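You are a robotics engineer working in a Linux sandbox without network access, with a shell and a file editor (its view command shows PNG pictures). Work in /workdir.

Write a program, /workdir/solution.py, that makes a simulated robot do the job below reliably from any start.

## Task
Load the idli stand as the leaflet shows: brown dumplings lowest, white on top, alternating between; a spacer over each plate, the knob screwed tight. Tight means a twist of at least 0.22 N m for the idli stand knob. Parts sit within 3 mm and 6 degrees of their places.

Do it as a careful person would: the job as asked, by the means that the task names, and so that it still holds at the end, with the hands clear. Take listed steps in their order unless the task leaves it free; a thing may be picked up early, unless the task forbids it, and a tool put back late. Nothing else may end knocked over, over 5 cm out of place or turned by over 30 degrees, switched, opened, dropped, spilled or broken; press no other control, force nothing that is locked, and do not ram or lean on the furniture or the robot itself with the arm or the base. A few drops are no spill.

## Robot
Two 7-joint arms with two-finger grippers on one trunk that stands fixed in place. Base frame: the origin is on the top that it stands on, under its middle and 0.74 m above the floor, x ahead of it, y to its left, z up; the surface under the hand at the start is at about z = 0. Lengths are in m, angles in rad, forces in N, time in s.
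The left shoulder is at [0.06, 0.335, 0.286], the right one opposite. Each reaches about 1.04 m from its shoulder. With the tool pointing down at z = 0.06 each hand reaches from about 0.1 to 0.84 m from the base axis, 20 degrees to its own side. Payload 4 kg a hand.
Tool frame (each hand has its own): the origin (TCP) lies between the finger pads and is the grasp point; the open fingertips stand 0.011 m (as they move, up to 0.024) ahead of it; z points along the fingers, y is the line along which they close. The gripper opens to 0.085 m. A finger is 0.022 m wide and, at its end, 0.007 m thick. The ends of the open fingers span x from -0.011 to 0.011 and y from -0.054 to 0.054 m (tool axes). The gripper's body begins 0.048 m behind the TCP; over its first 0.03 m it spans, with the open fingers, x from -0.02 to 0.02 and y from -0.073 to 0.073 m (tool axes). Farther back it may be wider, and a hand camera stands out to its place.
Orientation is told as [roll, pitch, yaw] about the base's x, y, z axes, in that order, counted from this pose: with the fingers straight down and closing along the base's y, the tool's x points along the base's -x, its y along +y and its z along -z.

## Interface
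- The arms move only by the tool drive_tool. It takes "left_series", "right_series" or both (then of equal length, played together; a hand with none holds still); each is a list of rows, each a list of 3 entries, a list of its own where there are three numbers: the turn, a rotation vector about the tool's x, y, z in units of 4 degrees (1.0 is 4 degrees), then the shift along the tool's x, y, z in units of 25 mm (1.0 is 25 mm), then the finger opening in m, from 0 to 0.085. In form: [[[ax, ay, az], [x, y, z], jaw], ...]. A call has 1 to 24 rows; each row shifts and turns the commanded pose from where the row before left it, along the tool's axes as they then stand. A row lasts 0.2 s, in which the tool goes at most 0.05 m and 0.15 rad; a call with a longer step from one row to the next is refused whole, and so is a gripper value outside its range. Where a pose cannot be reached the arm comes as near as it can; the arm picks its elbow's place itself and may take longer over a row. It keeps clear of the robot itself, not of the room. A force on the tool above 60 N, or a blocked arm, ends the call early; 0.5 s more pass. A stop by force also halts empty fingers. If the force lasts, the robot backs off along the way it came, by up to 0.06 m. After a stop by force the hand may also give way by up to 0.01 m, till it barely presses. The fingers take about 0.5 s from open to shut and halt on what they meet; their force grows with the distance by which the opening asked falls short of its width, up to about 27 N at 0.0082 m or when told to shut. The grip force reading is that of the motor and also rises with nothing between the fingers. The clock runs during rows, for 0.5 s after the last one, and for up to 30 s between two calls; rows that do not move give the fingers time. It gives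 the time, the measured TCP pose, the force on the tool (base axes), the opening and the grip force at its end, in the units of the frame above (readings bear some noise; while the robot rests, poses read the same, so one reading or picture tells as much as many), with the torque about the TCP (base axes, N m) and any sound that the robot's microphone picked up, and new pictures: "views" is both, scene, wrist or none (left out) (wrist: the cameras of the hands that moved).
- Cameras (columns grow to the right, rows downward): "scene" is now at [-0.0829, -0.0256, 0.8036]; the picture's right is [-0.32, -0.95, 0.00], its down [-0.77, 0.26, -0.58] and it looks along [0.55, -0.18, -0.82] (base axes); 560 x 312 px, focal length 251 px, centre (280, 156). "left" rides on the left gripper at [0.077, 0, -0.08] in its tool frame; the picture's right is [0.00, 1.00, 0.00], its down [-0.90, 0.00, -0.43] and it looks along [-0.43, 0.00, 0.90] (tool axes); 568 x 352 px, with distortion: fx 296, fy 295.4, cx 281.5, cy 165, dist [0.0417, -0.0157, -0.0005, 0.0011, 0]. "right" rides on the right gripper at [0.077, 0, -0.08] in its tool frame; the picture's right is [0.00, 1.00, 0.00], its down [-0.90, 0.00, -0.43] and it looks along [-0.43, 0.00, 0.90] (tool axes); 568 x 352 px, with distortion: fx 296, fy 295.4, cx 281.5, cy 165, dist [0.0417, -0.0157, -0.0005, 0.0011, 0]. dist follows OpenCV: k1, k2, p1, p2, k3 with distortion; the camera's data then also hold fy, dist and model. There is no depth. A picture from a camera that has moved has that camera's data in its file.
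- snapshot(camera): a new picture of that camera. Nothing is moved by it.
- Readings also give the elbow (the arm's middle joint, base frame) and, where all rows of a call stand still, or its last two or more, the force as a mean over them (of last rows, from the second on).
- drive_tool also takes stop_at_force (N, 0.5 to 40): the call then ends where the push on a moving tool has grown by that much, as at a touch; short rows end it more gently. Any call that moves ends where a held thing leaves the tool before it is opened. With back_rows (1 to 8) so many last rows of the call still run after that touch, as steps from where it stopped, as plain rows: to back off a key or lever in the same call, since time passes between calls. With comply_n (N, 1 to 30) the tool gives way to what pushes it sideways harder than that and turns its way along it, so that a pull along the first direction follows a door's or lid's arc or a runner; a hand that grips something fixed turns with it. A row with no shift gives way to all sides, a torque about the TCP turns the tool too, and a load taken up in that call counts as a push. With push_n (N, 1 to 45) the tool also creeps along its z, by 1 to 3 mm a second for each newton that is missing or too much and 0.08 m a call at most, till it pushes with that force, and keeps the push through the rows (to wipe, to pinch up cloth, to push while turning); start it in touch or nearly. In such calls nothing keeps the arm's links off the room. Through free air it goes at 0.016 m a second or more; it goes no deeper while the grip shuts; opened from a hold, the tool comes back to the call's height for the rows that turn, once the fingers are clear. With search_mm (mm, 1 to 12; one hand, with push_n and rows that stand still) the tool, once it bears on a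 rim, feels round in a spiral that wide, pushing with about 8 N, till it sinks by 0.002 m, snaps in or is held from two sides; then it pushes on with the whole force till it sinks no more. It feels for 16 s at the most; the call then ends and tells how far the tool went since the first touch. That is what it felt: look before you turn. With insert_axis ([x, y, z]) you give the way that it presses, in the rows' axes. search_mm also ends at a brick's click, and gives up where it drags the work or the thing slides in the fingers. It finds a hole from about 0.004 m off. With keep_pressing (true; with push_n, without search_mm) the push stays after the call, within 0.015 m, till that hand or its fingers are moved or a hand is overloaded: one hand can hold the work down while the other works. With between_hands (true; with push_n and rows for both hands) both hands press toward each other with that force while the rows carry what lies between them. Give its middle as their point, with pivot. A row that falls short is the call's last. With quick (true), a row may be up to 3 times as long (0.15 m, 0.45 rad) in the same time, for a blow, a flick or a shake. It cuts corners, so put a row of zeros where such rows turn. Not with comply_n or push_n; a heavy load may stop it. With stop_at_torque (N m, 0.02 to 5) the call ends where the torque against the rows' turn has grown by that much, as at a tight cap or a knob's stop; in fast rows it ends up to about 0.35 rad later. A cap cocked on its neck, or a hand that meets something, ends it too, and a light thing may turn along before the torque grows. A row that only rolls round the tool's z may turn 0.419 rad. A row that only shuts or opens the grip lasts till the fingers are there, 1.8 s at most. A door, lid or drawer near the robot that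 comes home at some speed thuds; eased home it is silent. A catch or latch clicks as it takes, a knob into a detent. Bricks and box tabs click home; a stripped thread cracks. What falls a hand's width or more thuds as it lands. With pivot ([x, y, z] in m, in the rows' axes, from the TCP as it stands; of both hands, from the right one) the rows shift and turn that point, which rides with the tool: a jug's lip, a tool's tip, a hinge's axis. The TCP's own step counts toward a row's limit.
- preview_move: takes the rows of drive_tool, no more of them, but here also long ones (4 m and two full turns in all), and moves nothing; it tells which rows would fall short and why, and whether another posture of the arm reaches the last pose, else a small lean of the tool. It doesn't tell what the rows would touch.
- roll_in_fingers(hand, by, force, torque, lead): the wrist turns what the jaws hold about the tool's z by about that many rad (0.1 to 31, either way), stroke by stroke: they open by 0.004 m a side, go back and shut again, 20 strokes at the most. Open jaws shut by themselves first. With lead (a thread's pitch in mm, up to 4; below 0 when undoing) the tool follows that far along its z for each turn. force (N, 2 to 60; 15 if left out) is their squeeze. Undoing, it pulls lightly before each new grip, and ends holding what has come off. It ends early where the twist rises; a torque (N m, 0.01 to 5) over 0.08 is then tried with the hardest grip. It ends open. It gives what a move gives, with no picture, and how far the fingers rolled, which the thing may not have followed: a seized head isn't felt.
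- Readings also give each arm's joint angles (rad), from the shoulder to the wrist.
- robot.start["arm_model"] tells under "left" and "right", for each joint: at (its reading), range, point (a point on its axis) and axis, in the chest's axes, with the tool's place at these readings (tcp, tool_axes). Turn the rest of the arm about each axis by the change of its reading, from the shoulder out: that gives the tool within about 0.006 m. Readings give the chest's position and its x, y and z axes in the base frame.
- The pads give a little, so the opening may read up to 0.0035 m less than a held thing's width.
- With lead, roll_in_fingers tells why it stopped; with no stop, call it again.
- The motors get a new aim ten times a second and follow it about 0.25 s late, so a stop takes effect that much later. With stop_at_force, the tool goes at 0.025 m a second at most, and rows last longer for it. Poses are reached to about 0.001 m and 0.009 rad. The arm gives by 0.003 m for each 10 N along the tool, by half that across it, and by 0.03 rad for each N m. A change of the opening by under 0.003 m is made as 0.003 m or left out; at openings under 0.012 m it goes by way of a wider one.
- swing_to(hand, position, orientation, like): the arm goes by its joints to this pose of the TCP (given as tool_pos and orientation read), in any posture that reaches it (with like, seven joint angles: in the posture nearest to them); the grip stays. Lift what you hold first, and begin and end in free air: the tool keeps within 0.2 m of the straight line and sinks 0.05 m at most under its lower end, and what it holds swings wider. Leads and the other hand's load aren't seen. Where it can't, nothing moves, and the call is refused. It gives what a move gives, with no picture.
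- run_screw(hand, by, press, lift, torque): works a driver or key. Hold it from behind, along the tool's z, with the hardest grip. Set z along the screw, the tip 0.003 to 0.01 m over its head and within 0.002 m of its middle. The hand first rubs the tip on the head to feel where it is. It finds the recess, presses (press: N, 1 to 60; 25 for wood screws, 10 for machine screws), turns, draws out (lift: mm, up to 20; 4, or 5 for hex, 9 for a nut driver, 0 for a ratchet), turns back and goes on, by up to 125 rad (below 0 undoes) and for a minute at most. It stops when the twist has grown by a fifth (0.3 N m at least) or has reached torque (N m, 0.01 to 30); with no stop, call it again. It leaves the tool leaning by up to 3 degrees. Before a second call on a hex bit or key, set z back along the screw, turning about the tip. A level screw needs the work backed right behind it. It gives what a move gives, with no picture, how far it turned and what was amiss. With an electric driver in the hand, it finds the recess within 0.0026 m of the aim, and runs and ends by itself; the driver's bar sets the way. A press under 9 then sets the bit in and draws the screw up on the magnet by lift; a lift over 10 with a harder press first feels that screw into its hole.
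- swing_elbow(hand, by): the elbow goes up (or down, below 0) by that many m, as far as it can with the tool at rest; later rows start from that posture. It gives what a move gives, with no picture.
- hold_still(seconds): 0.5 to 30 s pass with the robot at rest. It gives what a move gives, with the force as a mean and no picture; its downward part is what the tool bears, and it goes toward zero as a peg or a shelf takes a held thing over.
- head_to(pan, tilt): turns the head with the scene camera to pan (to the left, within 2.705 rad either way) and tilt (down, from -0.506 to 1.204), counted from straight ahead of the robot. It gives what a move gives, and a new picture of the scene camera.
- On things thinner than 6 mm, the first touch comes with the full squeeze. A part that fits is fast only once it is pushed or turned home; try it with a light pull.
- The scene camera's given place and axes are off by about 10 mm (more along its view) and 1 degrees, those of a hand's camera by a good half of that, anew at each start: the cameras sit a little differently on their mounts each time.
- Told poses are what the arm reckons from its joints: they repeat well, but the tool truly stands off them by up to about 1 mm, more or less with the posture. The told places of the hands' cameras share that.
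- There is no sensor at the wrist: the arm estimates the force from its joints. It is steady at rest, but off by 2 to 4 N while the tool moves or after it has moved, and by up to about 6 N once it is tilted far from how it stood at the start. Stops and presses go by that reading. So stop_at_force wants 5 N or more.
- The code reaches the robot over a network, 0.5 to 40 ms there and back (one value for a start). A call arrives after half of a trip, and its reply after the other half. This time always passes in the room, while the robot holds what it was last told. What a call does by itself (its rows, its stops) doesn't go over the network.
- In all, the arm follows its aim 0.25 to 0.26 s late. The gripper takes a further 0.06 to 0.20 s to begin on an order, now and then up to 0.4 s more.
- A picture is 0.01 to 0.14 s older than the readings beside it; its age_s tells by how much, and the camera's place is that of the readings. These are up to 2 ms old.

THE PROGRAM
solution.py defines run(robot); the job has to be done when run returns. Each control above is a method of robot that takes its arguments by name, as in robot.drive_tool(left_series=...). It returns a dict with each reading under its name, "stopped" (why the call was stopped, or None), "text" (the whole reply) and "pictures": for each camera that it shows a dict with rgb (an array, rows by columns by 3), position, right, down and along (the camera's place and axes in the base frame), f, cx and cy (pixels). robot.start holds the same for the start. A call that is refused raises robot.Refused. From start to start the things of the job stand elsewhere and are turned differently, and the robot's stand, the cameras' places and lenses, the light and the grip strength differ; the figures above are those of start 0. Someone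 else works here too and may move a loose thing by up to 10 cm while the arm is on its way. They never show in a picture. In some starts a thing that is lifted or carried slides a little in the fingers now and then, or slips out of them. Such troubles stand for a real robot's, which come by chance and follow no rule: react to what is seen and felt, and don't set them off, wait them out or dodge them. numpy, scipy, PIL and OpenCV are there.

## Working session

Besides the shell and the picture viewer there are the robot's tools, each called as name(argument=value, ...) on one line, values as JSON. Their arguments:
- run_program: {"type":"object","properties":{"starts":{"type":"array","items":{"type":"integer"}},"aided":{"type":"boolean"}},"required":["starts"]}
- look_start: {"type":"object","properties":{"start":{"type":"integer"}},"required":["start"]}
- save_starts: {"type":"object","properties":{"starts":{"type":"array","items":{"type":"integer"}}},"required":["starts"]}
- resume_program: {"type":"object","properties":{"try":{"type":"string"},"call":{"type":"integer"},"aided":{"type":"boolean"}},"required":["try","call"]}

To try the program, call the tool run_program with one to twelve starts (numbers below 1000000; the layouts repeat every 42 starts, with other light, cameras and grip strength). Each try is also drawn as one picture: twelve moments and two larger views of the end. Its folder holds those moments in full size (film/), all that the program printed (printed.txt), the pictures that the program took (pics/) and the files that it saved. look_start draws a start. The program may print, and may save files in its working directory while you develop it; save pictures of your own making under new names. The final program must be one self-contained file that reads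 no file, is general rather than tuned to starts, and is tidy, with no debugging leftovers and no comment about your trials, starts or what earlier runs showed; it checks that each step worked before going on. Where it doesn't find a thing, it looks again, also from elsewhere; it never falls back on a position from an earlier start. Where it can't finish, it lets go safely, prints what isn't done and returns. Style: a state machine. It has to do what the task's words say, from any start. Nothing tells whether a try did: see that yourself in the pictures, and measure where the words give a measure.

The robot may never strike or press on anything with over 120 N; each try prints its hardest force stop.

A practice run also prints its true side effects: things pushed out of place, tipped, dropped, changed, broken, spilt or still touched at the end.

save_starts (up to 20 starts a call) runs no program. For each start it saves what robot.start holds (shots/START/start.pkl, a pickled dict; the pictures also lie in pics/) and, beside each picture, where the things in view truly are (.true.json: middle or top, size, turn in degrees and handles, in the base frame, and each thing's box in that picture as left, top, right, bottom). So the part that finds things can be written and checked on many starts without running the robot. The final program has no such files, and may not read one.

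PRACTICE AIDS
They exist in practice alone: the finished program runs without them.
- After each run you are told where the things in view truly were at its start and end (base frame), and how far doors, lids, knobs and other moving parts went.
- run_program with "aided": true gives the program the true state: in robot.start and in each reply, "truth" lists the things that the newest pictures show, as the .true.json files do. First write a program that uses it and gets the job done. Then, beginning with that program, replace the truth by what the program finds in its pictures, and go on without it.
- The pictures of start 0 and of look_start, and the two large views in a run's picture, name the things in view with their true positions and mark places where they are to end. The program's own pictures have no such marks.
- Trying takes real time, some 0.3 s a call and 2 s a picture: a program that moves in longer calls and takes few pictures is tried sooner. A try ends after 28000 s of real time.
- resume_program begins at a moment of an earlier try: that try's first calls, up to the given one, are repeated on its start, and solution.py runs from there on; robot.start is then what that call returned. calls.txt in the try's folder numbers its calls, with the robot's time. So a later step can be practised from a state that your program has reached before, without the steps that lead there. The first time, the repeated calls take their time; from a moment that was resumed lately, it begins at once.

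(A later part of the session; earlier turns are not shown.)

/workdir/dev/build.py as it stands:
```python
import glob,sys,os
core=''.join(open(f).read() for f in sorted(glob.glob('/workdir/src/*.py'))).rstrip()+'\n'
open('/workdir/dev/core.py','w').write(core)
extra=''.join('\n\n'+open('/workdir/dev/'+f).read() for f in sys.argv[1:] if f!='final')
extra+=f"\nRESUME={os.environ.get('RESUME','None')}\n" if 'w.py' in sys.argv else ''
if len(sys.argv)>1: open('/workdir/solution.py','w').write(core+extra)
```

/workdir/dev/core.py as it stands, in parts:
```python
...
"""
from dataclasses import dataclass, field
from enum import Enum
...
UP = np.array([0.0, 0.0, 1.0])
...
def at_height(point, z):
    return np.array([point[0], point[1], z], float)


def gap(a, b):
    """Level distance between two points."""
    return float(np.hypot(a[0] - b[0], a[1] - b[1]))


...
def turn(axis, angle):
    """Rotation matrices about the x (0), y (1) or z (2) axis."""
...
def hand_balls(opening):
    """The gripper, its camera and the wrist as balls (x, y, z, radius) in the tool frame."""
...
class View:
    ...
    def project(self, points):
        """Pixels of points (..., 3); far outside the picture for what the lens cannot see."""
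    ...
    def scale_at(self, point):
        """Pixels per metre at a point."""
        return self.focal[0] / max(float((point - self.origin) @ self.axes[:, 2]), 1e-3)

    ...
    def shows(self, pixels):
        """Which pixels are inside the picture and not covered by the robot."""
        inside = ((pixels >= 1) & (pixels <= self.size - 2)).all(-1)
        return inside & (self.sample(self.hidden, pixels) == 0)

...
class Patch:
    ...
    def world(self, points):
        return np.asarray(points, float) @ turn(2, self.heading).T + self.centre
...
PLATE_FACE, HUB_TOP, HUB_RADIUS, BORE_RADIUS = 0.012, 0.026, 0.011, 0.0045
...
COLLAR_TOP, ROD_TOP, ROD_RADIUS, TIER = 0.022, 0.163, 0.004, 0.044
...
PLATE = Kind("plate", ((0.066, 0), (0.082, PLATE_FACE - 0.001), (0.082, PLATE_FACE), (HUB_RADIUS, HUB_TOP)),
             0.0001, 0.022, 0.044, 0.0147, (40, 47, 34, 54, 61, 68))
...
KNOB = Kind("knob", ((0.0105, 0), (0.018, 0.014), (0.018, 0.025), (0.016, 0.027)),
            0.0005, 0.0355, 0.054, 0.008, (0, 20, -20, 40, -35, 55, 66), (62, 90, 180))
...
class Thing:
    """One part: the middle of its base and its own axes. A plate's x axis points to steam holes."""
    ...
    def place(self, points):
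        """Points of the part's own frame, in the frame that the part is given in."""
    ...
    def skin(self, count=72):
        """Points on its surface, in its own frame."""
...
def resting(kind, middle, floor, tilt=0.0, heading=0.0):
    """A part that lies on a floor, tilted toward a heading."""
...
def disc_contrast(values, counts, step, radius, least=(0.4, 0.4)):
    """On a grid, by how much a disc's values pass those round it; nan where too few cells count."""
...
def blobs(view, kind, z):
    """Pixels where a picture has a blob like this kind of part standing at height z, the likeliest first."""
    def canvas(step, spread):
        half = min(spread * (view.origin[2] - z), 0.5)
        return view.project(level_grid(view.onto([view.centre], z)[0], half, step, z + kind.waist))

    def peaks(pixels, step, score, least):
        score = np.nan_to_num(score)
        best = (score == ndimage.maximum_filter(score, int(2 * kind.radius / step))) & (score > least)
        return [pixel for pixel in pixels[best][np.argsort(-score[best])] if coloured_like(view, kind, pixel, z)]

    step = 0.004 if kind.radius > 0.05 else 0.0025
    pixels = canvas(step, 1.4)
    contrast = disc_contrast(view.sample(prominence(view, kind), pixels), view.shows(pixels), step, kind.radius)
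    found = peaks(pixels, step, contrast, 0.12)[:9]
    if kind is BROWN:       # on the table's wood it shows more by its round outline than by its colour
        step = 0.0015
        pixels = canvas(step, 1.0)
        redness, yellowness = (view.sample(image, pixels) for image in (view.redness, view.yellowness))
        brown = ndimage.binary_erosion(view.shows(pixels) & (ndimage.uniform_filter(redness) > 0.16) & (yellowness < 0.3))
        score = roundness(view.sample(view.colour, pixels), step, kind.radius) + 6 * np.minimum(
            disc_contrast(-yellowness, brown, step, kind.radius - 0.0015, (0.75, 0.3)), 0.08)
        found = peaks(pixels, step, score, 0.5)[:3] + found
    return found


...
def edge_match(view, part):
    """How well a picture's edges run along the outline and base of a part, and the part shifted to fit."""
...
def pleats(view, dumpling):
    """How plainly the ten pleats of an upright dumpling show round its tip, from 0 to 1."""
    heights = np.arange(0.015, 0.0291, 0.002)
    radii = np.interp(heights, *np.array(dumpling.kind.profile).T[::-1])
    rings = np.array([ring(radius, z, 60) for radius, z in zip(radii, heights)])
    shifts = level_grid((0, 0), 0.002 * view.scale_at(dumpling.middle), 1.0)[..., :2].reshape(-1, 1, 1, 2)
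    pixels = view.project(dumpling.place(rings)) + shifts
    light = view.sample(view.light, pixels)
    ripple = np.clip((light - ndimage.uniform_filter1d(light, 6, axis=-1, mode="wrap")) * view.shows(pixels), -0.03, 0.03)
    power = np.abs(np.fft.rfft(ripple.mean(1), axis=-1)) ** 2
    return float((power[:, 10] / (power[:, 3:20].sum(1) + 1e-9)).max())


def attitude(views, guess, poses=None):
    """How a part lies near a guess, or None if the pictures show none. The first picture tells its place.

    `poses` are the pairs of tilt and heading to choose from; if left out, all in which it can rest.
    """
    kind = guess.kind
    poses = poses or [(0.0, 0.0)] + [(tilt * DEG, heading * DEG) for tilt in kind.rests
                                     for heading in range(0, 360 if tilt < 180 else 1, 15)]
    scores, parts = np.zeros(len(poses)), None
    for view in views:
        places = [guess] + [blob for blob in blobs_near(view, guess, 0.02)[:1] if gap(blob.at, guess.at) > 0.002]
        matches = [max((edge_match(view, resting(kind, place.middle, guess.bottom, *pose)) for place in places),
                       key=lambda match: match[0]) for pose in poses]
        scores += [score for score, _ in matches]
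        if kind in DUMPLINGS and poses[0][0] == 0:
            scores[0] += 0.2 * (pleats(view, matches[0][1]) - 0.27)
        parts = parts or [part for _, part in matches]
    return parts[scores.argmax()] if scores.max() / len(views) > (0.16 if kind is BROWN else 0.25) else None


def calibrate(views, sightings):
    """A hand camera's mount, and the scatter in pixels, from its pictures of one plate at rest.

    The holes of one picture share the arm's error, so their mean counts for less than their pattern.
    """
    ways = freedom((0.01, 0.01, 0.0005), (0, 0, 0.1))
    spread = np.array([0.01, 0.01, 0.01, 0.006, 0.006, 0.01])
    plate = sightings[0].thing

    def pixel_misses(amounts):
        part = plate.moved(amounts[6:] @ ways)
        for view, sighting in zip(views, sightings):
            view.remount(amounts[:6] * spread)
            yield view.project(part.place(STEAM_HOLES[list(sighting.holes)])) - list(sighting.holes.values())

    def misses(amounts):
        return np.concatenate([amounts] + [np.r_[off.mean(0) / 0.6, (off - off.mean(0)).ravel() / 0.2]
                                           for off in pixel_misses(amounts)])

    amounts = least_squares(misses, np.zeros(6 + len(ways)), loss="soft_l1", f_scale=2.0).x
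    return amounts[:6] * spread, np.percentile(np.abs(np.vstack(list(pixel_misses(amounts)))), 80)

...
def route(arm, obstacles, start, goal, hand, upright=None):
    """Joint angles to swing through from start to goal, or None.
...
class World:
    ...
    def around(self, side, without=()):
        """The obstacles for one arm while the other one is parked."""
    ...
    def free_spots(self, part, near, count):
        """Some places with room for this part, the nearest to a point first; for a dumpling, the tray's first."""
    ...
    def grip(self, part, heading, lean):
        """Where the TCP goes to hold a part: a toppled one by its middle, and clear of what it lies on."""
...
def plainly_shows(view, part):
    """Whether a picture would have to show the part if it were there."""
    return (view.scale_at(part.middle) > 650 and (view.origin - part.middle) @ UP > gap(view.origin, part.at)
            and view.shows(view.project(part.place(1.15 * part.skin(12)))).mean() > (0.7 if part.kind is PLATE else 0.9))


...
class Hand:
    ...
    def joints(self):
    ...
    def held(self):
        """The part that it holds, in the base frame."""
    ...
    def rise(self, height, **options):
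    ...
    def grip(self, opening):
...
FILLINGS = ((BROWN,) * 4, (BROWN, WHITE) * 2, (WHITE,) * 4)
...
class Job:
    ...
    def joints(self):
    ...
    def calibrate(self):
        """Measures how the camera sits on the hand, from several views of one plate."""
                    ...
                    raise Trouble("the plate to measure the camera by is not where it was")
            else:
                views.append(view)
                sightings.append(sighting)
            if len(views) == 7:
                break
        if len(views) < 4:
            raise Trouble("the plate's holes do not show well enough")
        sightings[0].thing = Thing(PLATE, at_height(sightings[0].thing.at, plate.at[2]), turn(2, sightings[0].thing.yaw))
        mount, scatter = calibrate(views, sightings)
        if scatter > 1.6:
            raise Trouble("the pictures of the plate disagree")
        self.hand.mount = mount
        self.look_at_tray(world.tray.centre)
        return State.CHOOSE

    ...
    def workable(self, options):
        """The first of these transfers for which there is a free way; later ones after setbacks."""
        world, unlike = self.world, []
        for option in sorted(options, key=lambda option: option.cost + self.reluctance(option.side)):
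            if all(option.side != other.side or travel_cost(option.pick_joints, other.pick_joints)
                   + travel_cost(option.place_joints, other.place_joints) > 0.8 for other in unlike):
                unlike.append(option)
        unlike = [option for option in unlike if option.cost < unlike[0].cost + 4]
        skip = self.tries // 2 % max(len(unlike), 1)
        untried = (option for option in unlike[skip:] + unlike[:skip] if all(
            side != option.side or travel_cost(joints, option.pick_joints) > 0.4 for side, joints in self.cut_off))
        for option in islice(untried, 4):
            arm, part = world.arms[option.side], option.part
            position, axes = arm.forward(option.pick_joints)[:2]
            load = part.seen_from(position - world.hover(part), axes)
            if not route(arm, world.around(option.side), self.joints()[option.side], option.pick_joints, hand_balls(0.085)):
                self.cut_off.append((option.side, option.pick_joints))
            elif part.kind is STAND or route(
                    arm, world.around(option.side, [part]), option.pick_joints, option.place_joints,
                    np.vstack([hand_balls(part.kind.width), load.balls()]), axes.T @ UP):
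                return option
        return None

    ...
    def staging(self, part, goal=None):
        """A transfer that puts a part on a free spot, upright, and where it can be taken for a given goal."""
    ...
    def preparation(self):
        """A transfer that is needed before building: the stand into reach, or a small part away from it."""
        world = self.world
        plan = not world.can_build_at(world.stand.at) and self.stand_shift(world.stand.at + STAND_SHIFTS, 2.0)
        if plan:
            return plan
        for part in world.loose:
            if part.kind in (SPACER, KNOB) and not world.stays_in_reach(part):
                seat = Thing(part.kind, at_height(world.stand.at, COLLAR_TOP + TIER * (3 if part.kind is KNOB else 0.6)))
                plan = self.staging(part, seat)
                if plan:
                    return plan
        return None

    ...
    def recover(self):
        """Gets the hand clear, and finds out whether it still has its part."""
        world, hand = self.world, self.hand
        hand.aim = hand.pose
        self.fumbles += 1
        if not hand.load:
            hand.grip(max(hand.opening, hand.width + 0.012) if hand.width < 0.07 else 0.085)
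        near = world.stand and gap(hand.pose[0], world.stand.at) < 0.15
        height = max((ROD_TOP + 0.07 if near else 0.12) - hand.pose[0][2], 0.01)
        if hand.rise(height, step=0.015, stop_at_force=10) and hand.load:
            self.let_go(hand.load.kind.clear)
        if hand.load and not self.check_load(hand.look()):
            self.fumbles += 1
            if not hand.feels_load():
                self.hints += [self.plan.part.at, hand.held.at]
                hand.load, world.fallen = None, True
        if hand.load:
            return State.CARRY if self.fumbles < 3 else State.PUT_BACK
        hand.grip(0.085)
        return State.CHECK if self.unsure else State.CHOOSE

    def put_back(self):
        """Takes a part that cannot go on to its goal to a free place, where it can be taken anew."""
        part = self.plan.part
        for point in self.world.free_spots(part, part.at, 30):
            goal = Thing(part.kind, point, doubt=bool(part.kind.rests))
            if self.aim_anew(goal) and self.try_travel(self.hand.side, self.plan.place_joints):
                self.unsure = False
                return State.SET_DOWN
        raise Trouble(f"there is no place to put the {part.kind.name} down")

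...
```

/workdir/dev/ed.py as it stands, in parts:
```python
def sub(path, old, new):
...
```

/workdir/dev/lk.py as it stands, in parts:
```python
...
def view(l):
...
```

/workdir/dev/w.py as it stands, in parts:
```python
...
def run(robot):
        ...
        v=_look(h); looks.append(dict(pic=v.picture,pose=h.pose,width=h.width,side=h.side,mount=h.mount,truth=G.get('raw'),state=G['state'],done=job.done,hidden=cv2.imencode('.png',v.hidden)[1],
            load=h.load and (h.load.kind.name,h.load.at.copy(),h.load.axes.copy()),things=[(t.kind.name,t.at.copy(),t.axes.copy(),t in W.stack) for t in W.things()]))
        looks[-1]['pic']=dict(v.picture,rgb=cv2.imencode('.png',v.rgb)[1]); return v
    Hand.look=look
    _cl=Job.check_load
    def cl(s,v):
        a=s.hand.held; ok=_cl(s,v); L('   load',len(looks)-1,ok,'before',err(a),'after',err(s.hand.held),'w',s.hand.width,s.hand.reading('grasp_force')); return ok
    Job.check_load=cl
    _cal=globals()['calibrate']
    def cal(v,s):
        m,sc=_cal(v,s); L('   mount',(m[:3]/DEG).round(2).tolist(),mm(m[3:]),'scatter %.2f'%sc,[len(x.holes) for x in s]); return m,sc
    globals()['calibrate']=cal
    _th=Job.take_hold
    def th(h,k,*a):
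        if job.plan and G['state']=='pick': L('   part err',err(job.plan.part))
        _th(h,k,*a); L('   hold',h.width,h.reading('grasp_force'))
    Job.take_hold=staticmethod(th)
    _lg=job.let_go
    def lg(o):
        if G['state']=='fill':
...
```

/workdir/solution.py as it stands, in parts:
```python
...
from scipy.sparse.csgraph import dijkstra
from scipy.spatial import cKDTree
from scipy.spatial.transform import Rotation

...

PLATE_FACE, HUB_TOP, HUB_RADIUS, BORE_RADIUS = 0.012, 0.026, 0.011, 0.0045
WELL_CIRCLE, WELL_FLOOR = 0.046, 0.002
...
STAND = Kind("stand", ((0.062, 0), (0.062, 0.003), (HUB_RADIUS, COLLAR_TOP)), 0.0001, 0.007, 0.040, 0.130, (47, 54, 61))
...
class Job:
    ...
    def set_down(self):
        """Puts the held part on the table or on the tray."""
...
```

```bash
cd /workdir; cat src/d_view.py src/e_room.py; awk 'length>120{print FILENAME": "FNR": "length}' src/*.py; grep -n "lambda" src/*.py | cut -c1-160
```

```text
# ---------------------------------------------------------------- pictures

class View:
    """One picture with its camera. `mount` corrects the camera's told pose (turn, shift)."""

    def __init__(self, picture, mount=None):
        self.picture = picture
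        self.rgb = np.ascontiguousarray(picture["rgb"])
        self.size = np.array(self.rgb.shape[1::-1])
        self.focal = np.array([picture["f"], picture.get("fy") or picture["f"]], float)
        self.centre = np.array([picture["cx"], picture["cy"]], float)
        self.dist = np.zeros(5) if picture.get("dist") is None else np.array(picture["dist"], float)
        self.hidden = np.zeros(self.rgb.shape[:2], np.uint8)
        smooth = cv2.GaussianBlur(self.rgb.astype(np.float32), (0, 0), 0.7)
        self.colour = smooth @ np.array([(1 / 3, 1 / 3, 1 / 3), (1.2, -1.2, 0), (0, 0.8, -0.8)], np.float32).T
        red, green, blue = cv2.split(np.log(smooth + 6))
        self.light = (red + green + blue) / 3
        self.redness = red - green
        self.warmth = red - blue
        self.yellowness = 2 * green - red - blue
        self.trusted = mount is not None
        self.remount(mount if self.trusted else np.zeros(6))

    @cached_property
    def slopes(self):
        """How fast the colour changes to the right and downward, against the brightness there."""
        colour = cv2.GaussianBlur(self.colour, (0, 0), 0.8)
        return [np.gradient(colour, axis=axis) / (colour[..., :1] + 15) for axis in (1, 0)]

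    def remount(self, mount):
        told = np.array([self.picture[key] for key in ("right", "down", "along")], float).T
        self.axes = told @ rotation(mount[:3])
        self.origin = np.array(self.picture["position"], float) + told @ mount[3:]

    def project(self, points):
        """Pixels of points (..., 3); far outside the picture for what the lens cannot see."""
        local = (np.asarray(points, float) - self.origin) @ self.axes
        depth = np.maximum(local[..., 2], 1e-4)
        x, y = local[..., 0] / depth, local[..., 1] / depth
        k1, k2, p1, p2, k3 = self.dist
        r2 = np.minimum(x * x + y * y, 2.0)
        scale = 1 + r2 * (k1 + r2 * (k2 + r2 * k3))
        xc, yc = np.clip(x, -2, 2), np.clip(y, -2, 2)
        u = x * scale + 2 * p1 * xc * yc + p2 * (r2 + 2 * xc * xc)
        v = y * scale + 2 * p2 * xc * yc + p1 * (r2 + 2 * yc * yc)
        return np.clip(np.stack([u, v], -1) * self.focal + self.centre, -3e3, 3e3)

    def rays(self, pixels):
        matrix = np.array([[self.focal[0], 0, self.centre[0]], [0, self.focal[1], self.centre[1]], [0, 0, 1]])
        ideal = cv2.undistortPoints(np.array(pixels, float).reshape(-1, 1, 2), matrix, self.dist)[:, 0]
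        return np.c_[ideal, np.ones(len(ideal))] @ self.axes.T

    def onto(self, pixels, z):
        """Where these pixels' rays meet the level plane at height z."""
        rays = self.rays(pixels)
        return self.origin + rays * ((z - self.origin[2]) / np.minimum(rays[:, 2], -1e-3))[:, None]

    def scale_at(self, point):
        """Pixels per metre at a point."""
        return self.focal[0] / max(float((point - self.origin) @ self.axes[:, 2]), 1e-3)

    def sample(self, image, pixels):
        """Interpolated values of an image of this view at pixels (..., 2)."""
        pixels = np.asarray(pixels, np.float32)
        grid = pixels.reshape(-1, pixels.shape[-2] if pixels.ndim > 1 else 1, 2)
        values = cv2.remap(image, grid, None, cv2.INTER_LINEAR, borderMode=cv2.BORDER_REPLICATE)
        return values.reshape(pixels.shape[:-1] + image.shape[2:])

    def shows(self, pixels):
        """Which pixels are inside the picture and not covered by the robot."""
        inside = ((pixels >= 1) & (pixels <= self.size - 2)).all(-1)
        return inside & (self.sample(self.hidden, pixels) == 0)

    def cover(self, points):
        """Marks what a convex body with these corners covers."""
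        ahead = points[(points - self.origin) @ self.axes[:, 2] > 0.01]
        if len(ahead) > 2:
            cv2.fillConvexPoly(self.hidden, cv2.convexHull(self.project(ahead).round().astype(np.int32)), 255)

    def hide(self, balls):
        """Marks what these balls cover."""
        for ball in balls:
            sight = ball[:3] - self.origin
            distance = np.linalg.norm(sight)
            if distance > 1.2 * ball[3] and sight @ self.axes[:, 2] > 0.2 * distance:
                across = np.linalg.svd(sight[None])[2][1:]
                self.cover(ball[:3] + ring(ball[3], 0, 16)[:, :2] @ across)


# ---------------------------------------------------------------- the room

TABLE_SIZE = np.array([1.35, 0.87])
LEAFLET_WIDTH, LEAFLET_DEPTH, LEAFLET_LEAN, LEAFLET_HEIGHT = 0.42, 0.215, 0.145, 0.266
TRAY_SIZE, TRAY_FLOOR, TRAY_RIM = np.array([0.292, 0.224]), 0.004, 0.013


@dataclass
class Patch:
    """A rectangle lying level: its middle, the heading of its length, its length and width."""
    centre: np.ndarray
    heading: float
    size: np.ndarray

    def local(self, points):
        return (np.asarray(points) - self.centre) @ turn(2, self.heading)

    def world(self, points):
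        return np.asarray(points, float) @ turn(2, self.heading).T + self.centre

    def inset(self, points):
        """How far inside the rectangle the points are; negative outside."""
        return (self.size / 2 - np.abs(self.local(points)[..., :2])).min(-1)


def level_grid(centre, half, step, z=0.0):
    ticks = np.arange(-half, half + step / 2, step)
    x, y = np.meshgrid(centre[0] + ticks, centre[1] + ticks)
    return np.stack([x, y, np.full_like(x, z)], -1)


def vote(views, measure, points):
    """The mean of a per-pixel measure over the views that show each point; 0 where none does."""
    total, weight = np.zeros(points.shape[:-1]), np.zeros(points.shape[:-1])
    for view in views:
        pixels = view.project(points)
        shown = view.shows(pixels)
        total += shown * view.sample(measure(view), pixels)
        weight += shown
    return total / np.maximum(weight, 1)


def best_patch(score, grid, size, headings):
    """The rectangle of this size that collects most of a score given on a level grid."""
    step = grid[0, 1, 0] - grid[0, 0, 0]
    middle = (len(score) - 1) / 2
    box = tuple(int(n) for n in 2 * np.round(size / step / 2 - 0.5) + 1)
    best = (-np.inf, None)
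    for heading in headings:
        spin = cv2.getRotationMatrix2D((middle, middle), heading / DEG, 1)
        turned = cv2.warpAffine(score.astype(np.float32), spin, score.shape)
        _, value, _, cell = cv2.minMaxLoc(cv2.boxFilter(turned, -1, box, borderType=cv2.BORDER_CONSTANT))
        if value > best[0]:
            centre = grid.mean((0, 1)) + turn(2, heading) @ np.r_[(np.array(cell) - middle) * step, 0]
            best = (value, Patch(at_height(centre, 0), heading, size))
    return best


def woodiness(view):
    """From -0.4 on grey things to 1 on the table's top."""
    return np.clip((view.warmth - np.percentile(view.warmth, 12) - 0.26) / 0.15, -0.4, 1).astype(np.float32)


def leafiness(view):
    """From -1 to 1 on the green leaf of the tray."""
    return np.clip((-view.redness - 0.07) / 0.08, -1, 1)


def find_table(views):
    grid = level_grid((0.2, 0), 1.5, 0.01)
    return best_patch(vote(views, woodiness, grid), grid, TABLE_SIZE, np.arange(0, 180, 1.5) * DEG)[1]


def find_leaflet(views, table):
    """The table turned so that its y axis points to the leaflet's side, and the leaflet's footprint."""
    across = np.linspace(-1, 1, 21) * LEAFLET_WIDTH / 2
    sheet = np.array([(x, LEAFLET_LEAN * s, LEAFLET_HEIGHT * s) for x in across for s in (0.04, 0.12, 0.2, 0.3)])
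    before = np.array([(x, -0.012, 0) for x in across])
    beside = np.array([(side * (LEAFLET_WIDTH / 2 + out), LEAFLET_LEAN * s, LEAFLET_HEIGHT * s)
                       for side in (-1, 1) for out in (0.012, 0.03) for s in np.linspace(0, 0.3, 8)])
    points = np.vstack([sheet, before, beside])
    weights = np.r_[np.full(len(sheet), -1.0), np.full(len(before), 2.0), np.full(len(beside), 1.0)]
    feet = np.array([(x, table.size[1] / 2 - LEAFLET_DEPTH + y, 0)
                     for x in np.arange(-0.45, 0.45, 0.01) for y in np.arange(-0.04, 0.041, 0.005)])
    options = []
    for heading in (table.heading, table.heading + np.pi):
        turned = Patch(table.centre, heading, table.size)
        scores = vote(views, woodiness, turned.world(feet[:, None] + points)) @ weights
        options.append((scores.max(), turned, feet[scores.argmax()]))
    _, table, foot = max(options, key=lambda option: option[0])
    centre = table.world(foot + [0, LEAFLET_DEPTH / 2, 0])
    return table, Patch(centre, table.heading, np.array([LEAFLET_WIDTH, LEAFLET_DEPTH]))


def refine_leaflet(views, leaflet):
    """Moves the leaflet's footprint until the sheet's lower edges lie where wood turns to paper."""
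    half, foot = LEAFLET_WIDTH / 2, -LEAFLET_DEPTH / 2
    edges = [((x, foot, 0), (0, 1, 0)) for x in np.linspace(-half, half, 20)]
    edges += [((side * half, foot + LEAFLET_LEAN * s, LEAFLET_HEIGHT * s), (-side, 0, 0))
              for side in (-1, 1) for s in np.linspace(0.03, 0.3, 5)]
    points, inward = np.array(edges, float).swapaxes(0, 1)
    shifts = level_grid((0, 0), 0.036, 0.003).reshape(-1, 1, 3)
    best = (6.0, leaflet)
    for heading in leaflet.heading + np.arange(-3, 3.1) * DEG:
        turned = Patch(leaflet.centre, heading, leaflet.size)
        steps = np.zeros((len(shifts), len(points)))
        for view in views:
            paper, wood = (view.project(turned.world(shifts + points + side * inward)) for side in (0.003, -0.003))
            step = view.sample(view.light - view.warmth, paper) - view.sample(view.light - view.warmth, wood)
            steps += np.clip(step, 0, 1.2) * view.shows(paper) * view.shows(wood)
        scores = steps.sum(1)
        if scores.max() > best[0]:
            best = (scores.max(), Patch(turned.world(shifts[scores.argmax(), 0]), heading, leaflet.size))
    return best[1]


def find_tray(views, around, half, step):
    grid = level_grid(around, half, step, TRAY_FLOOR)
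    leaf = best_patch(vote(views, leafiness, grid), grid, TRAY_SIZE - 0.02, np.arange(0, 180, 2) * DEG)[1]
    return Patch(leaf.centre, leaf.heading, TRAY_SIZE)

src/f_when_seen.py: 187: 122
src/f_when_seen.py: 320: 122
src/h_world.py: 396: 121
src/m_job.py: 290: 121
src/m_job.py: 322: 124
src/m_job.py: 380: 121
src/e_room.py:91:    _, table, foot = max(options, key=lambda option: option[0])
src/f_things.py:58:    axes: np.ndarray = field(default_factory=lambda: np.eye(3))
src/f_when_seen.py:337:                       key=lambda match: match[0]) for pose in poses]
src/h_world.py:101:            sighting = next((s for s in spot(view, STAND, lambda _: 0.0) if self.table.inset(s.thing.at) > 0), None)
src/h_world.py:104:        sighting = find_near(view, top, STACKED if top.kind is PLATE else STANDING, lambda s: in_place(s, top),
src/m_job.py:271:                        key=lambda offer: len(offer[1]) / (3 if offer[0] in world.stack else 1), reverse=True)
src/m_job.py:278:            sighting = find_near(view, guess, STACKED, lambda s: recognised(s) and len(s.holes) >= 6)
src/m_job.py:305:        return sorted(strays or parts, key=lambda part: gap(part.at, self.goal().at))
src/m_job.py:310:        for option in sorted(options, key=lambda option: option.cost + self.reluctance(option.side)):
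src/m_job.py:363:                points = sorted(other.at + STAND_SHIFTS, key=lambda point: -gap(point, part.middle))
src/m_job.py:444:        accept = (lambda sighting: in_place(sighting, part)) if world.on_stand(part) else confirmed
src/m_job.py:533:            best = min(options, key=lambda option: option[0])[1]
```

```bash
cd /workdir; cat dev/lg.py; grep -n "TROUBLE" runs/055_start69/log.txt | cut -c1-200; grep -c . runs/055_start69/log.txt; n=$(grep -n "TROUBLE" runs/055_start69/log.txt | tail -1 | cut -d: -f1); grep -v '^ ' runs/055_start69/log.txt | grep -A26 -m1 "TROUBLE" | cut -c1-170
```

```text
import sys,glob,re
# lg.py RUNDIRPREFIX [before] [from] [to]
f=glob.glob(f'/workdir/runs/{sys.argv[1]}/log.txt')[0]; n=int(sys.argv[2]) if len(sys.argv)>2 else 2
lo=int(sys.argv[3]) if len(sys.argv)>3 else 0; hi=int(sys.argv[4]) if len(sys.argv)>4 else 10**9
L=[l.rstrip() for l in open(f) if not l.startswith('recover')]
keep=set(); call=0; calls=[]
for i,l in enumerate(L):
    m=re.search(r'^\w+ \[(\d+)\]|\* (\d+)',l)
    if m: call=int(m.group(1) or m.group(2))
    calls.append(call)
    if 'TROUBLE' in l or n>50: keep|=set(range(max(i-n,0) if n<50 else i,i+1))
last=-1
for i in sorted(keep):
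    if not lo<=calls[i]<=hi: continue
    l=L[i].replace('drive_tool stopped in ','').replace('the force on the tool changed by as much as','force').replace('the held thing left the tool; the commanded','LEFT').replace(' hand)',')').replace(' dumpling','').replace('tilt0/0','')
    l=re.sub(r' +',' ',re.sub(r' t\d+ r\d+','',l)).replace('looks ','L')
    if i!=last+1: print('..')
    print(l[:170]); last=i
8:pick [42] looks 13-13 TROUBLE the fingers did not shut on the knob []
11:pick [51] looks 14-14 TROUBLE the way down to the knob has to be planned anew []
86:carry [257] looks 48-47 TROUBLE the right arm's swing was stopped (stopped (right hand): the held thing left the tool; the commanded pose is now the measured one) [('spacer', [408.0, -149.0, 2.0], 
95:pick [272] looks 53-53 TROUBLE the fingers did not shut on the spacer [('spacer', [408.0, -150.0, 2.0], 90)]
175:carry [507] looks 91-91 TROUBLE the white dumpling does not sit in the fingers as it did [('spacer', [414.0, -44.0, 136.0], 180)]
178:check [523] looks 93-96 TROUBLE white dumpling of tier 3 is not seen in its place [('spacer', [414.0, -44.0, 136.0], 180)]
197:pick [585] looks 118-118 TROUBLE the white dumpling is not where it was [('spacer', [414.0, -44.0, 136.0], 180)]
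204:pick [602] looks 124-124 TROUBLE the white dumpling is not where it was [('spacer', [414.0, -44.0, 136.0], 180)]
256
pick [42] looks 13-13 TROUBLE the fingers did not shut on the knob []
recover [48] looks 14-13 t137 r134 
choose [51] looks 14-13 t137 r138 #0 knob right lean 20/20 cost 1.1 from [ 387.1 -156.7    0. ] to [ 348.5 -250.6    0. ] -> PICK
pick [51] looks 14-14 TROUBLE the way down to the knob has to be planned anew []
recover [53] looks 15-14 t148 r144 
choose [56] looks 15-14 t148 r149 #0 knob right lean 20/20 cost 1.3 from [ 332.2 -141.5   -0. ] to [ 321.1 -243.     0. ] -> PICK
carry [64] looks 16-16 t161 r160 top err [-3.1 -0.6  0. ] tilt0/0
choose [72] looks 18-17 t169 r168 #0 plate right lean 47/47 cost 1.0 from [ 198.1 -104.8    0. ] to [409.9 -44.6  22. ] -> AIM
aim [72] looks 18-18 t179 r172 top err [-0.2  0.5  0. ] tilt0/0
carry [82] looks 20-21 t200 r187 top err [-0.2  0.5  0. ] tilt0/0
thread [88] looks 22-21 t213 r193 plate/spacer [418.9 -52.  226.7]
check [94] looks 22-22 t213 r199 goal-truth [-0.2  0.6 -0. ] yaw-0.0 tilt0/0 top [-0.2  0.6 -0. ] yaw-0.0 tilt0/0
choose [95] looks 23-22 t213 r202 #1 spacer right lean 40/40 cost 2.0 from [499.8  69.7   0. ] to [412.8 -43.4  48. ] -> PICK
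carry [108] looks 24-24 t239 r217 top err [-0.4 -0.3 -0. ] yaw-0.1 tilt0/0
thread [111] looks 25-24 t259 r226 plate/spacer [406.8 -41.3 216.6]
check [126] looks 25-25 t259 r236 goal-truth [-1.4  0.1  0. ] tilt0/0 top [-0.4  0.1 -0. ] yaw-0.1 tilt0/0
choose [127] looks 26-25 t259 r240 #2 brown dumpling right lean 0/0 cost 3.0 from [579.5 -56.7   4. ] to [458.6 -43.2  24. ] -> PICK
carry [138] looks 27-27 t282 r255 top err [-0.2  0.5 -0. ] yaw-0.0 tilt0/0
check [146] looks 29-29 t291 r267 goal-truth [ 0.7  0.3 -0.5] tilt0/0 top [-0.3  0.5 -0. ] yaw-0.0 tilt0/0 INWELL 1.0
choose [147] looks 30-29 t291 r272 #3 brown dumpling right lean 0/0 cost 3.2 from [575.2  79.1   4. ] to [411.9   2.5  24. ] -> PICK
carry [159] looks 31-31 t316 r289 top err [-0.5  0.  -0. ] yaw0.0 tilt0/0
check [167] looks 33-33 t324 r300 goal-truth [-0.1  0.  -0.5] tilt0/0 top [-0.4  0.  -0. ] yaw-0.0 tilt0/0 INWELL 0.2
choose [168] looks 34-33 t324 r305 #4 brown dumpling right lean 10/10 cost 2.9 from [645.9  14.5   4. ] to [366.7 -44.8  24. ] -> PICK
carry [180] looks 35-35 t350 r321 top err [-0.1  0.6 -0. ] yaw-0.0 tilt0/0
check [191] looks 37-37 t360 r332 goal-truth [-0.3 -0.1 -0.5] tilt0/0 top [-0.3  0.7 -0. ] yaw-0.0 tilt0/0 INWELL 0.8
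choose [192] looks 38-37 t360 r334 #5 brown dumpling right lean 10/10 cost 3.3 from [713.6  16.1   4. ] to [413.5 -89.3  24. ] -> PICK
carry [203] looks 39-39 t388 r349 top err [-0.1  0.3 -0. ] yaw-0.0 tilt0/0
```

```bash
cd /workdir; grep -v '^ ' runs/055_start69/log.txt | grep -A42 -m1 "carry \[507" | cut -c1-150; sed -n 3,8p runs/055_start69/log.txt | cut -c1-200
```

```text
carry [507] looks 91-91 TROUBLE the white dumpling does not sit in the fingers as it did [('spacer', [414.0, -44.0, 136.0], 180)]
recover [510] looks 92-92 t880 r707 
check [523] looks 93-96 TROUBLE white dumpling of tier 3 is not seen in its place [('spacer', [414.0, -44.0, 136.0], 180)]
recover [530] looks 97-96 t890 r715 
choose [533] looks 97-96 t890 r715 #15 white dumpling right lean 10/10 cost 3.0 from [715.9 -51.7   4. ] to [366.3 -44.7 112. ] -> SEARCH
search [533] looks 97-98 t903 r738 lacking [0, 0, 0, 0, 0]
choose [537] looks 99-98 t903 r738 #15 white dumpling right lean 10/10 cost 3.0 from [715.9 -51.7   4. ] to [366.3 -44.7 112. ] -> INSPECT
inspect [537] looks 99-101 t921 r751 knob [ 319.3 -247.    19.5] n/a
choose [545] looks 102-101 t921 r751 #15 white dumpling right lean 10/10 cost 3.0 from [715.9 -51.7   4. ] to [366.3 -44.7 112. ] -> SEARCH
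search [545] looks 102-104 t946 r780 lacking [0, 0, 0, 0, -2]
choose [551] looks 105-104 t946 r780 #15 white dumpling right lean 10/10 cost 3.0 from [715.9 -51.7   4. ] to [366.3 -44.7 112. ] -> INSPECT
inspect [551] looks 105-107 t964 r793 white dumpling [418.8 -92.3 124. ] [-27.2 -15.3  43.5] tilt0/0
choose [559] looks 108-107 t964 r793 #15 white dumpling right lean 10/10 cost 3.0 from [715.9 -51.7   4. ] to [366.3 -44.7 112. ] -> INSPECT
inspect [559] looks 108-110 t980 r804 white dumpling [418.8 -92.3 124. ] [-27.2 -15.3  43.5] tilt0/0
choose [566] looks 111-110 t980 r804 #15 white dumpling right lean 10/10 cost 3.0 from [715.9 -51.7   4. ] to [366.3 -44.7 112. ] -> INSPECT
inspect [566] looks 111-113 t998 r817 knob [ 320.1 -246.5   19.5] n/a
choose [575] looks 114-113 t998 r817 #15 white dumpling right lean 10/10 cost 3.0 from [715.9 -51.7   4. ] to [366.3 -44.7 112. ] -> SEARCH
search [575] looks 114-114 t1004 r826 lacking [0, 0, 0, 0, 0]
choose [578] looks 115-114 t1004 r826 #15 white dumpling right lean 10/10 cost 3.0 from [715.9 -51.7   4. ] to [366.3 -44.7 112. ] -> INSPECT
inspect [578] looks 115-117 t1019 r837 white dumpling [391.4 -68.4 134. ] [-54.6   8.6  53.5] tilt0/0
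choose [585] looks 118-117 t1019 r839 #15 white dumpling right lean -20/-20 cost 3.2 from [391.4 -68.4 122. ] to [366.2 -44.2 112. ] -> PICK
pick [585] looks 118-118 TROUBLE the white dumpling is not where it was [('spacer', [414.0, -44.0, 136.0], 180)]
recover [588] looks 119-118 t1039 r852 
choose [591] looks 119-118 t1039 r852 #15 white dumpling right lean -20/-20 cost 3.2 from [391.4 -68.4 122. ] to [366.2 -44.2 112. ] -> SEARCH
search [591] looks 119-120 t1052 r863 lacking [0, 0, 0, 0, 0]
choose [595] looks 121-120 t1052 r863 #15 white dumpling right lean -20/-20 cost 3.2 from [391.4 -68.4 122. ] to [366.2 -44.2 112. ] -> INSPECT
inspect [595] looks 121-123 t1064 r872 white dumpling [391.1 -67.7 134. ] [-54.9   9.3  53.5] tilt0/0
choose [602] looks 124-123 t1064 r873 #15 white dumpling right lean -20/-20 cost 3.2 from [391.1 -67.7 122. ] to [366.4 -44.6 112. ] -> PICK
pick [602] looks 124-124 TROUBLE the white dumpling is not where it was [('spacer', [414.0, -44.0, 136.0], 180)]
recover [605] looks 125-124 t1079 r884 
choose [608] looks 125-124 t1079 r884 #15 white dumpling right lean -20/-20 cost 3.2 from [391.1 -67.7 122. ] to [366.4 -44.6 112. ] -> SEARCH
search [608] looks 125-126 t1093 r897 lacking [0, 0, 0, 0, 0]
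choose [612] looks 127-126 t1093 r897 #15 white dumpling right lean -20/-20 cost 3.2 from [391.1 -67.7 122. ] to [366.4 -44.6 112. ] -> INSPECT
inspect [612] looks 127-129 t1105 r907 white dumpling [390.9 -67.8 134. ] [-55.1   9.2  53.5] tilt0/0
choose [619] looks 130-129 t1105 r908 #15 white dumpling right lean 20/20 cost 3.3 from [390.9 -67.8 122. ] to [366.6 -44.4 112. ] -> PICK
carry [629] looks 131-131 t1126 r921 top err [-0.1  0.4 -0. ] yaw-0.3 tilt0/0
check [637] looks 133-133 t1133 r926 goal-truth [-14.2 -32.4  43.5] tilt0/0 top [-0.2  0.3 -0. ] yaw-0.2 tilt0/0
choose [638] looks 134-133 t1133 r927 #16 white dumpling right lean 20/20 cost 3.7 from [781.6  17.9   4. ] to [413.4 -89.7 112. ] -> PICK
carry [649] looks 135-135 t1161 r941 top err [-0.6  0.5 -0. ] yaw-0.1 tilt0/0
check [657] looks 137-137 t1168 r947 goal-truth [-32.8 -12.6  43.5] tilt0/0 top [-0.5  0.4 -0. ] yaw-0.1 tilt0/0
choose [658] looks 138-137 t1168 r947 #17 white dumpling right lean 30/30 cost 4.1 from [779.3  86.1   4. ] to [458.5 -43.  112. ] -> PICK
carry [669] looks 139-139 t1193 r960 top err [-0.6  0.2 -0. ] yaw-0.1 tilt0/0
check [677] looks 141-141 t1200 r966 goal-truth [-0.5  1.  -0.5] tilt0/0 top [-0.4  0.3 -0. ] yaw-0.1 tilt0/0 INWELL 0.8
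choose [18] looks 5-4 t41 r61 #0 knob right lean 20/20 cost 1.2 from [ 389.4 -161.7    0. ] to [ 352.4 -255.4    0. ] -> CALIBRATE
   mount [0.11, -0.02, -0.18] [ 1.7 -4.8  4. ] scatter 0.46 [12, 12, 12, 12, 12, 12, 12]
calibrate [18] looks 5-12 t110 r119 
choose [42] looks 13-12 t110 r123 #0 knob right lean 20/20 cost 1.2 from [ 389.4 -161.7    0. ] to [ 349.7 -253.2    0. ] -> PICK
   part err n/a
pick [42] looks 13-13 TROUBLE the fingers did not shut on the knob []
```

```bash
cd /workdir/dev; cat ed.py; cat > e1.py <<'E'
from ed import *
sub(E,"max(options, key=lambda option: option[0])","max(options, key=itemgetter(0))")
sub(F,"""        matches = [max((edge_match(view, resting(kind, place.middle, guess.bottom, *pose)) for place in places),
                       key=lambda match: match[0]) for pose in poses]""","""        matches = [max((edge_match(view, resting(kind, place.middle, guess.bottom, *pose)) for place in places),
                       key=itemgetter(0)) for pose in poses]""")
sub(J,"min(options, key=lambda option: option[0])[1]","min(options, key=itemgetter(0))[1]")
sub(F,"""        brown = ndimage.binary_erosion(view.shows(pixels) & (ndimage.uniform_filter(redness) > 0.16) & (yellowness < 0.3))
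""","""        brown = view.shows(pixels) & (ndimage.uniform_filter(redness) > 0.16) & (yellowness < 0.3)
""")
sub(F,"disc_contrast(-yellowness, brown, step, kind.radius - 0.0015, (0.75, 0.3)), 0.08)","disc_contrast(-yellowness, ndimage.binary_erosion(brown), step, kind.radius - 0.0015, (0.75, 0.3)), 0.08)")
sub(F,"""    ripple = np.clip((light - ndimage.uniform_filter1d(light, 6, axis=-1, mode="wrap")) * view.shows(pixels), -0.03, 0.03)
    power = np.abs(np.fft.rfft(ripple.mean(1), axis=-1)) ** 2""","""    ripple = (light - ndimage.uniform_filter1d(light, 6, axis=-1, mode="wrap")) * view.shows(pixels)
    power = np.abs(np.fft.rfft(np.clip(ripple, -0.03, 0.03).mean(1), axis=-1)) ** 2""")
sub(W,"""    return (view.scale_at(part.middle) > 650 and (view.origin - part.middle) @ UP > gap(view.origin, part.at)
            and view.shows(view.project(part.place(1.15 * part.skin(12)))).mean() > (0.7 if part.kind is PLATE else 0.9))""",
"""    shown = view.shows(view.project(part.place(1.15 * part.skin(12)))).mean()
    return (view.scale_at(part.middle) > 650 and (view.origin - part.middle) @ UP > gap(view.origin, part.at)
            and shown > (0.7 if part.kind is PLATE else 0.9))""")
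sub(J,"""        sightings[0].thing = Thing(PLATE, at_height(sightings[0].thing.at, plate.at[2]), turn(2, sightings[0].thing.yaw))
        mount, scatter = calibrate(views, sightings)""","""        first = sightings[0].thing
        mount, scatter = measure_mount(views, sightings, Thing(PLATE, at_height(first.at, plate.at[2]), turn(2, first.yaw)))""")
sub(J,"""        mount, scatter = measure_mount(views, sightings, Thing(PLATE, at_height(first.at, plate.at[2]), turn(2, first.yaw)))""",
"""        level = Thing(PLATE, at_height(first.at, plate.at[2]), turn(2, first.yaw))
        mount, scatter = measure_mount(views, sightings, level)""")
sub(F,"def calibrate(views, sightings):","def measure_mount(views, sightings, plate):")
sub(F,"""    plate = sightings[0].thing

    def pixel_misses""","""
    def pixel_misses""")
sub('./w.py',"""    _cal=globals()['calibrate']
    def cal(v,s):
        m,sc=_cal(v,s);""","""    _cal=globals()['measure_mount']
    def cal(v,s,p):
        m,sc=_cal(v,s,p);""")
sub('./w.py',"globals()['calibrate']=cal","globals()['measure_mount']=cal")
sub(J,"""            if not route(arm, world.around(option.side), self.joints()[option.side], option.pick_joints, hand_balls(0.085)):
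""","""            now = self.rig.hands[option.side].joints
            if not route(arm, world.around(option.side), now, option.pick_joints, hand_balls(0.085)):
""")
sub(J,"""                seat = Thing(part.kind, at_height(world.stand.at, COLLAR_TOP + TIER * (3 if part.kind is KNOB else 0.6)))
                plan = self.staging(part, seat)""","""                height = COLLAR_TOP + (len(FILLINGS) * TIER if part.kind is KNOB else HUB_TOP)
                plan = self.staging(part, Thing(part.kind, at_height(world.stand.at, height)))""")
sub(J,"""        for point in self.world.free_spots(part, part.at, 30):""","""        for point in self.world.free_spots(part, part.at, 30)[self.tries // 3:]:""")
sub(J,"""        hand.aim = hand.pose
        if hand.load:
            hand.rise(-hand.held.at[2], step=0.006, stop_at_force=5)
            hand.load = None
        hand.grip(min(hand.width + 0.02, 0.085))
""","""        hand.aim = hand.pose
        if hand.load:
            with suppress(Trouble):
                hand.rise(max(ROD_TOP + 0.01 - hand.held.bottom, 0.005), step=0.015, stop_at_force=10)
                self.put_back()
        if hand.load:
            with suppress(Trouble):
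                hand.rise(-hand.held.bottom - 0.002, step=0.006, stop_at_force=5)
        hand.load = None
        hand.grip(min(hand.width + 0.02, 0.085))
""")
sub(A,"from dataclasses import","from contextlib import suppress\nfrom dataclasses import")
E
./py e1.py; ./py build.py; awk 'length>120{print FILENAME": "FNR": "length}' ../src/*.py
cat > unused.py <<'E'
import ast,re,collections
src=open('core.py').read(); t=ast.parse(src)
names=collections.Counter(re.findall(r'[A-Za-z_]\w*',src))
defs=set()
for n in ast.walk(t):
    if isinstance(n,(ast.FunctionDef,ast.ClassDef)): defs.add(n.name)
    elif isinstance(n,ast.Name) and isinstance(n.ctx,ast.Store): defs.add(n.id)
    elif isinstance(n,ast.Attribute) and isinstance(n.ctx,ast.Store): defs.add(n.attr)
    elif isinstance(n,ast.alias): defs.add(n.asname or n.name)
print([d for d in defs if names[d]<2])
for f in ast.walk(t):
    if isinstance(f,ast.FunctionDef):
        st={n.id for n in ast.walk(f) if isinstance(n,ast.Name) and isinstance(n.ctx,ast.Store)}|{a.arg for a in f.args.args}
        ld={n.id for n in ast.walk(f) if isinstance(n,ast.Name) and isinstance(n.ctx,ast.Load)}
        if st-ld-{'_','self'}: print(f.name,st-ld-{'_','self'})
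E
./py unused.py
```

```text
def sub(path, old, new):
    path='/workdir/src/'+path if '/' not in path else path
    s=open(path).read(); assert s.count(old)==1,(path,old,s.count(old)); open(path,'w').write(s.replace(old,new))
def between(path, first, last, new):
    path='/workdir/src/'+path if '/' not in path else path
    s=open(path).read(); assert s.count(first)==1,(first,s.count(first)); a=s.index(first); b=s.index(last,a) if last else len(s)
    open(path,'w').write(s[:a]+new+s[b:])
A,B,D,E,T,F,G,W,K,J='a_head.py b_arm.py d_view.py e_room.py f_things.py f_when_seen.py g_plan.py h_world.py k_rig.py m_job.py'.split()
['give_up', 'tighten', 'survey', 'locate', '__str__', 'set_down', 'check', 'calibrate', 'recover', 'cKDTree', 'BORE_RADIUS', 'fill', 'finish', 'carry', 'inspect']
```

```bash
cd /workdir/dev; cat > e2.py <<'E'
from ed import *
sub(A,"from scipy.spatial import cKDTree\n","")
sub(T,"PLATE_FACE, HUB_TOP, HUB_RADIUS, BORE_RADIUS = 0.012, 0.026, 0.011, 0.0045","PLATE_FACE, HUB_TOP, HUB_RADIUS = 0.012, 0.026, 0.011")
sub(J,"""        if hand.load:
            with suppress(Trouble):
                hand.rise(max(ROD_TOP + 0.01 - hand.held.bottom, 0.005), step=0.015, stop_at_force=10)
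                self.put_back()
        if hand.load:
            with suppress(Trouble):
                hand.rise(-hand.held.bottom - 0.002, step=0.006, stop_at_force=5)
""","""        with suppress(Trouble):
            if hand.load and hand.load.kind is not STAND:
                hand.rise(max(ROD_TOP + 0.01 - hand.held.bottom, 0.005), step=0.015, stop_at_force=10)
                self.put_back()
                self.set_down()
        with suppress(Trouble):
            if hand.load:
                hand.rise(-hand.held.bottom, step=0.006, stop_at_force=5)
""")
E
./py e2.py; grep -n "cKDTree\|BORE_RADIUS" *.py ../src/*.py | grep -v "^core\|^e2" | head; ./py build.py w.py; tail -3 ../solution.py; ./py -c "
import ast;ast.parse(open('/workdir/solution.py').read())"
```

```text
    print('done',job.done,'troubles',job.troubles,'real',round(_tm.time()-t0))

RESUME=None
```

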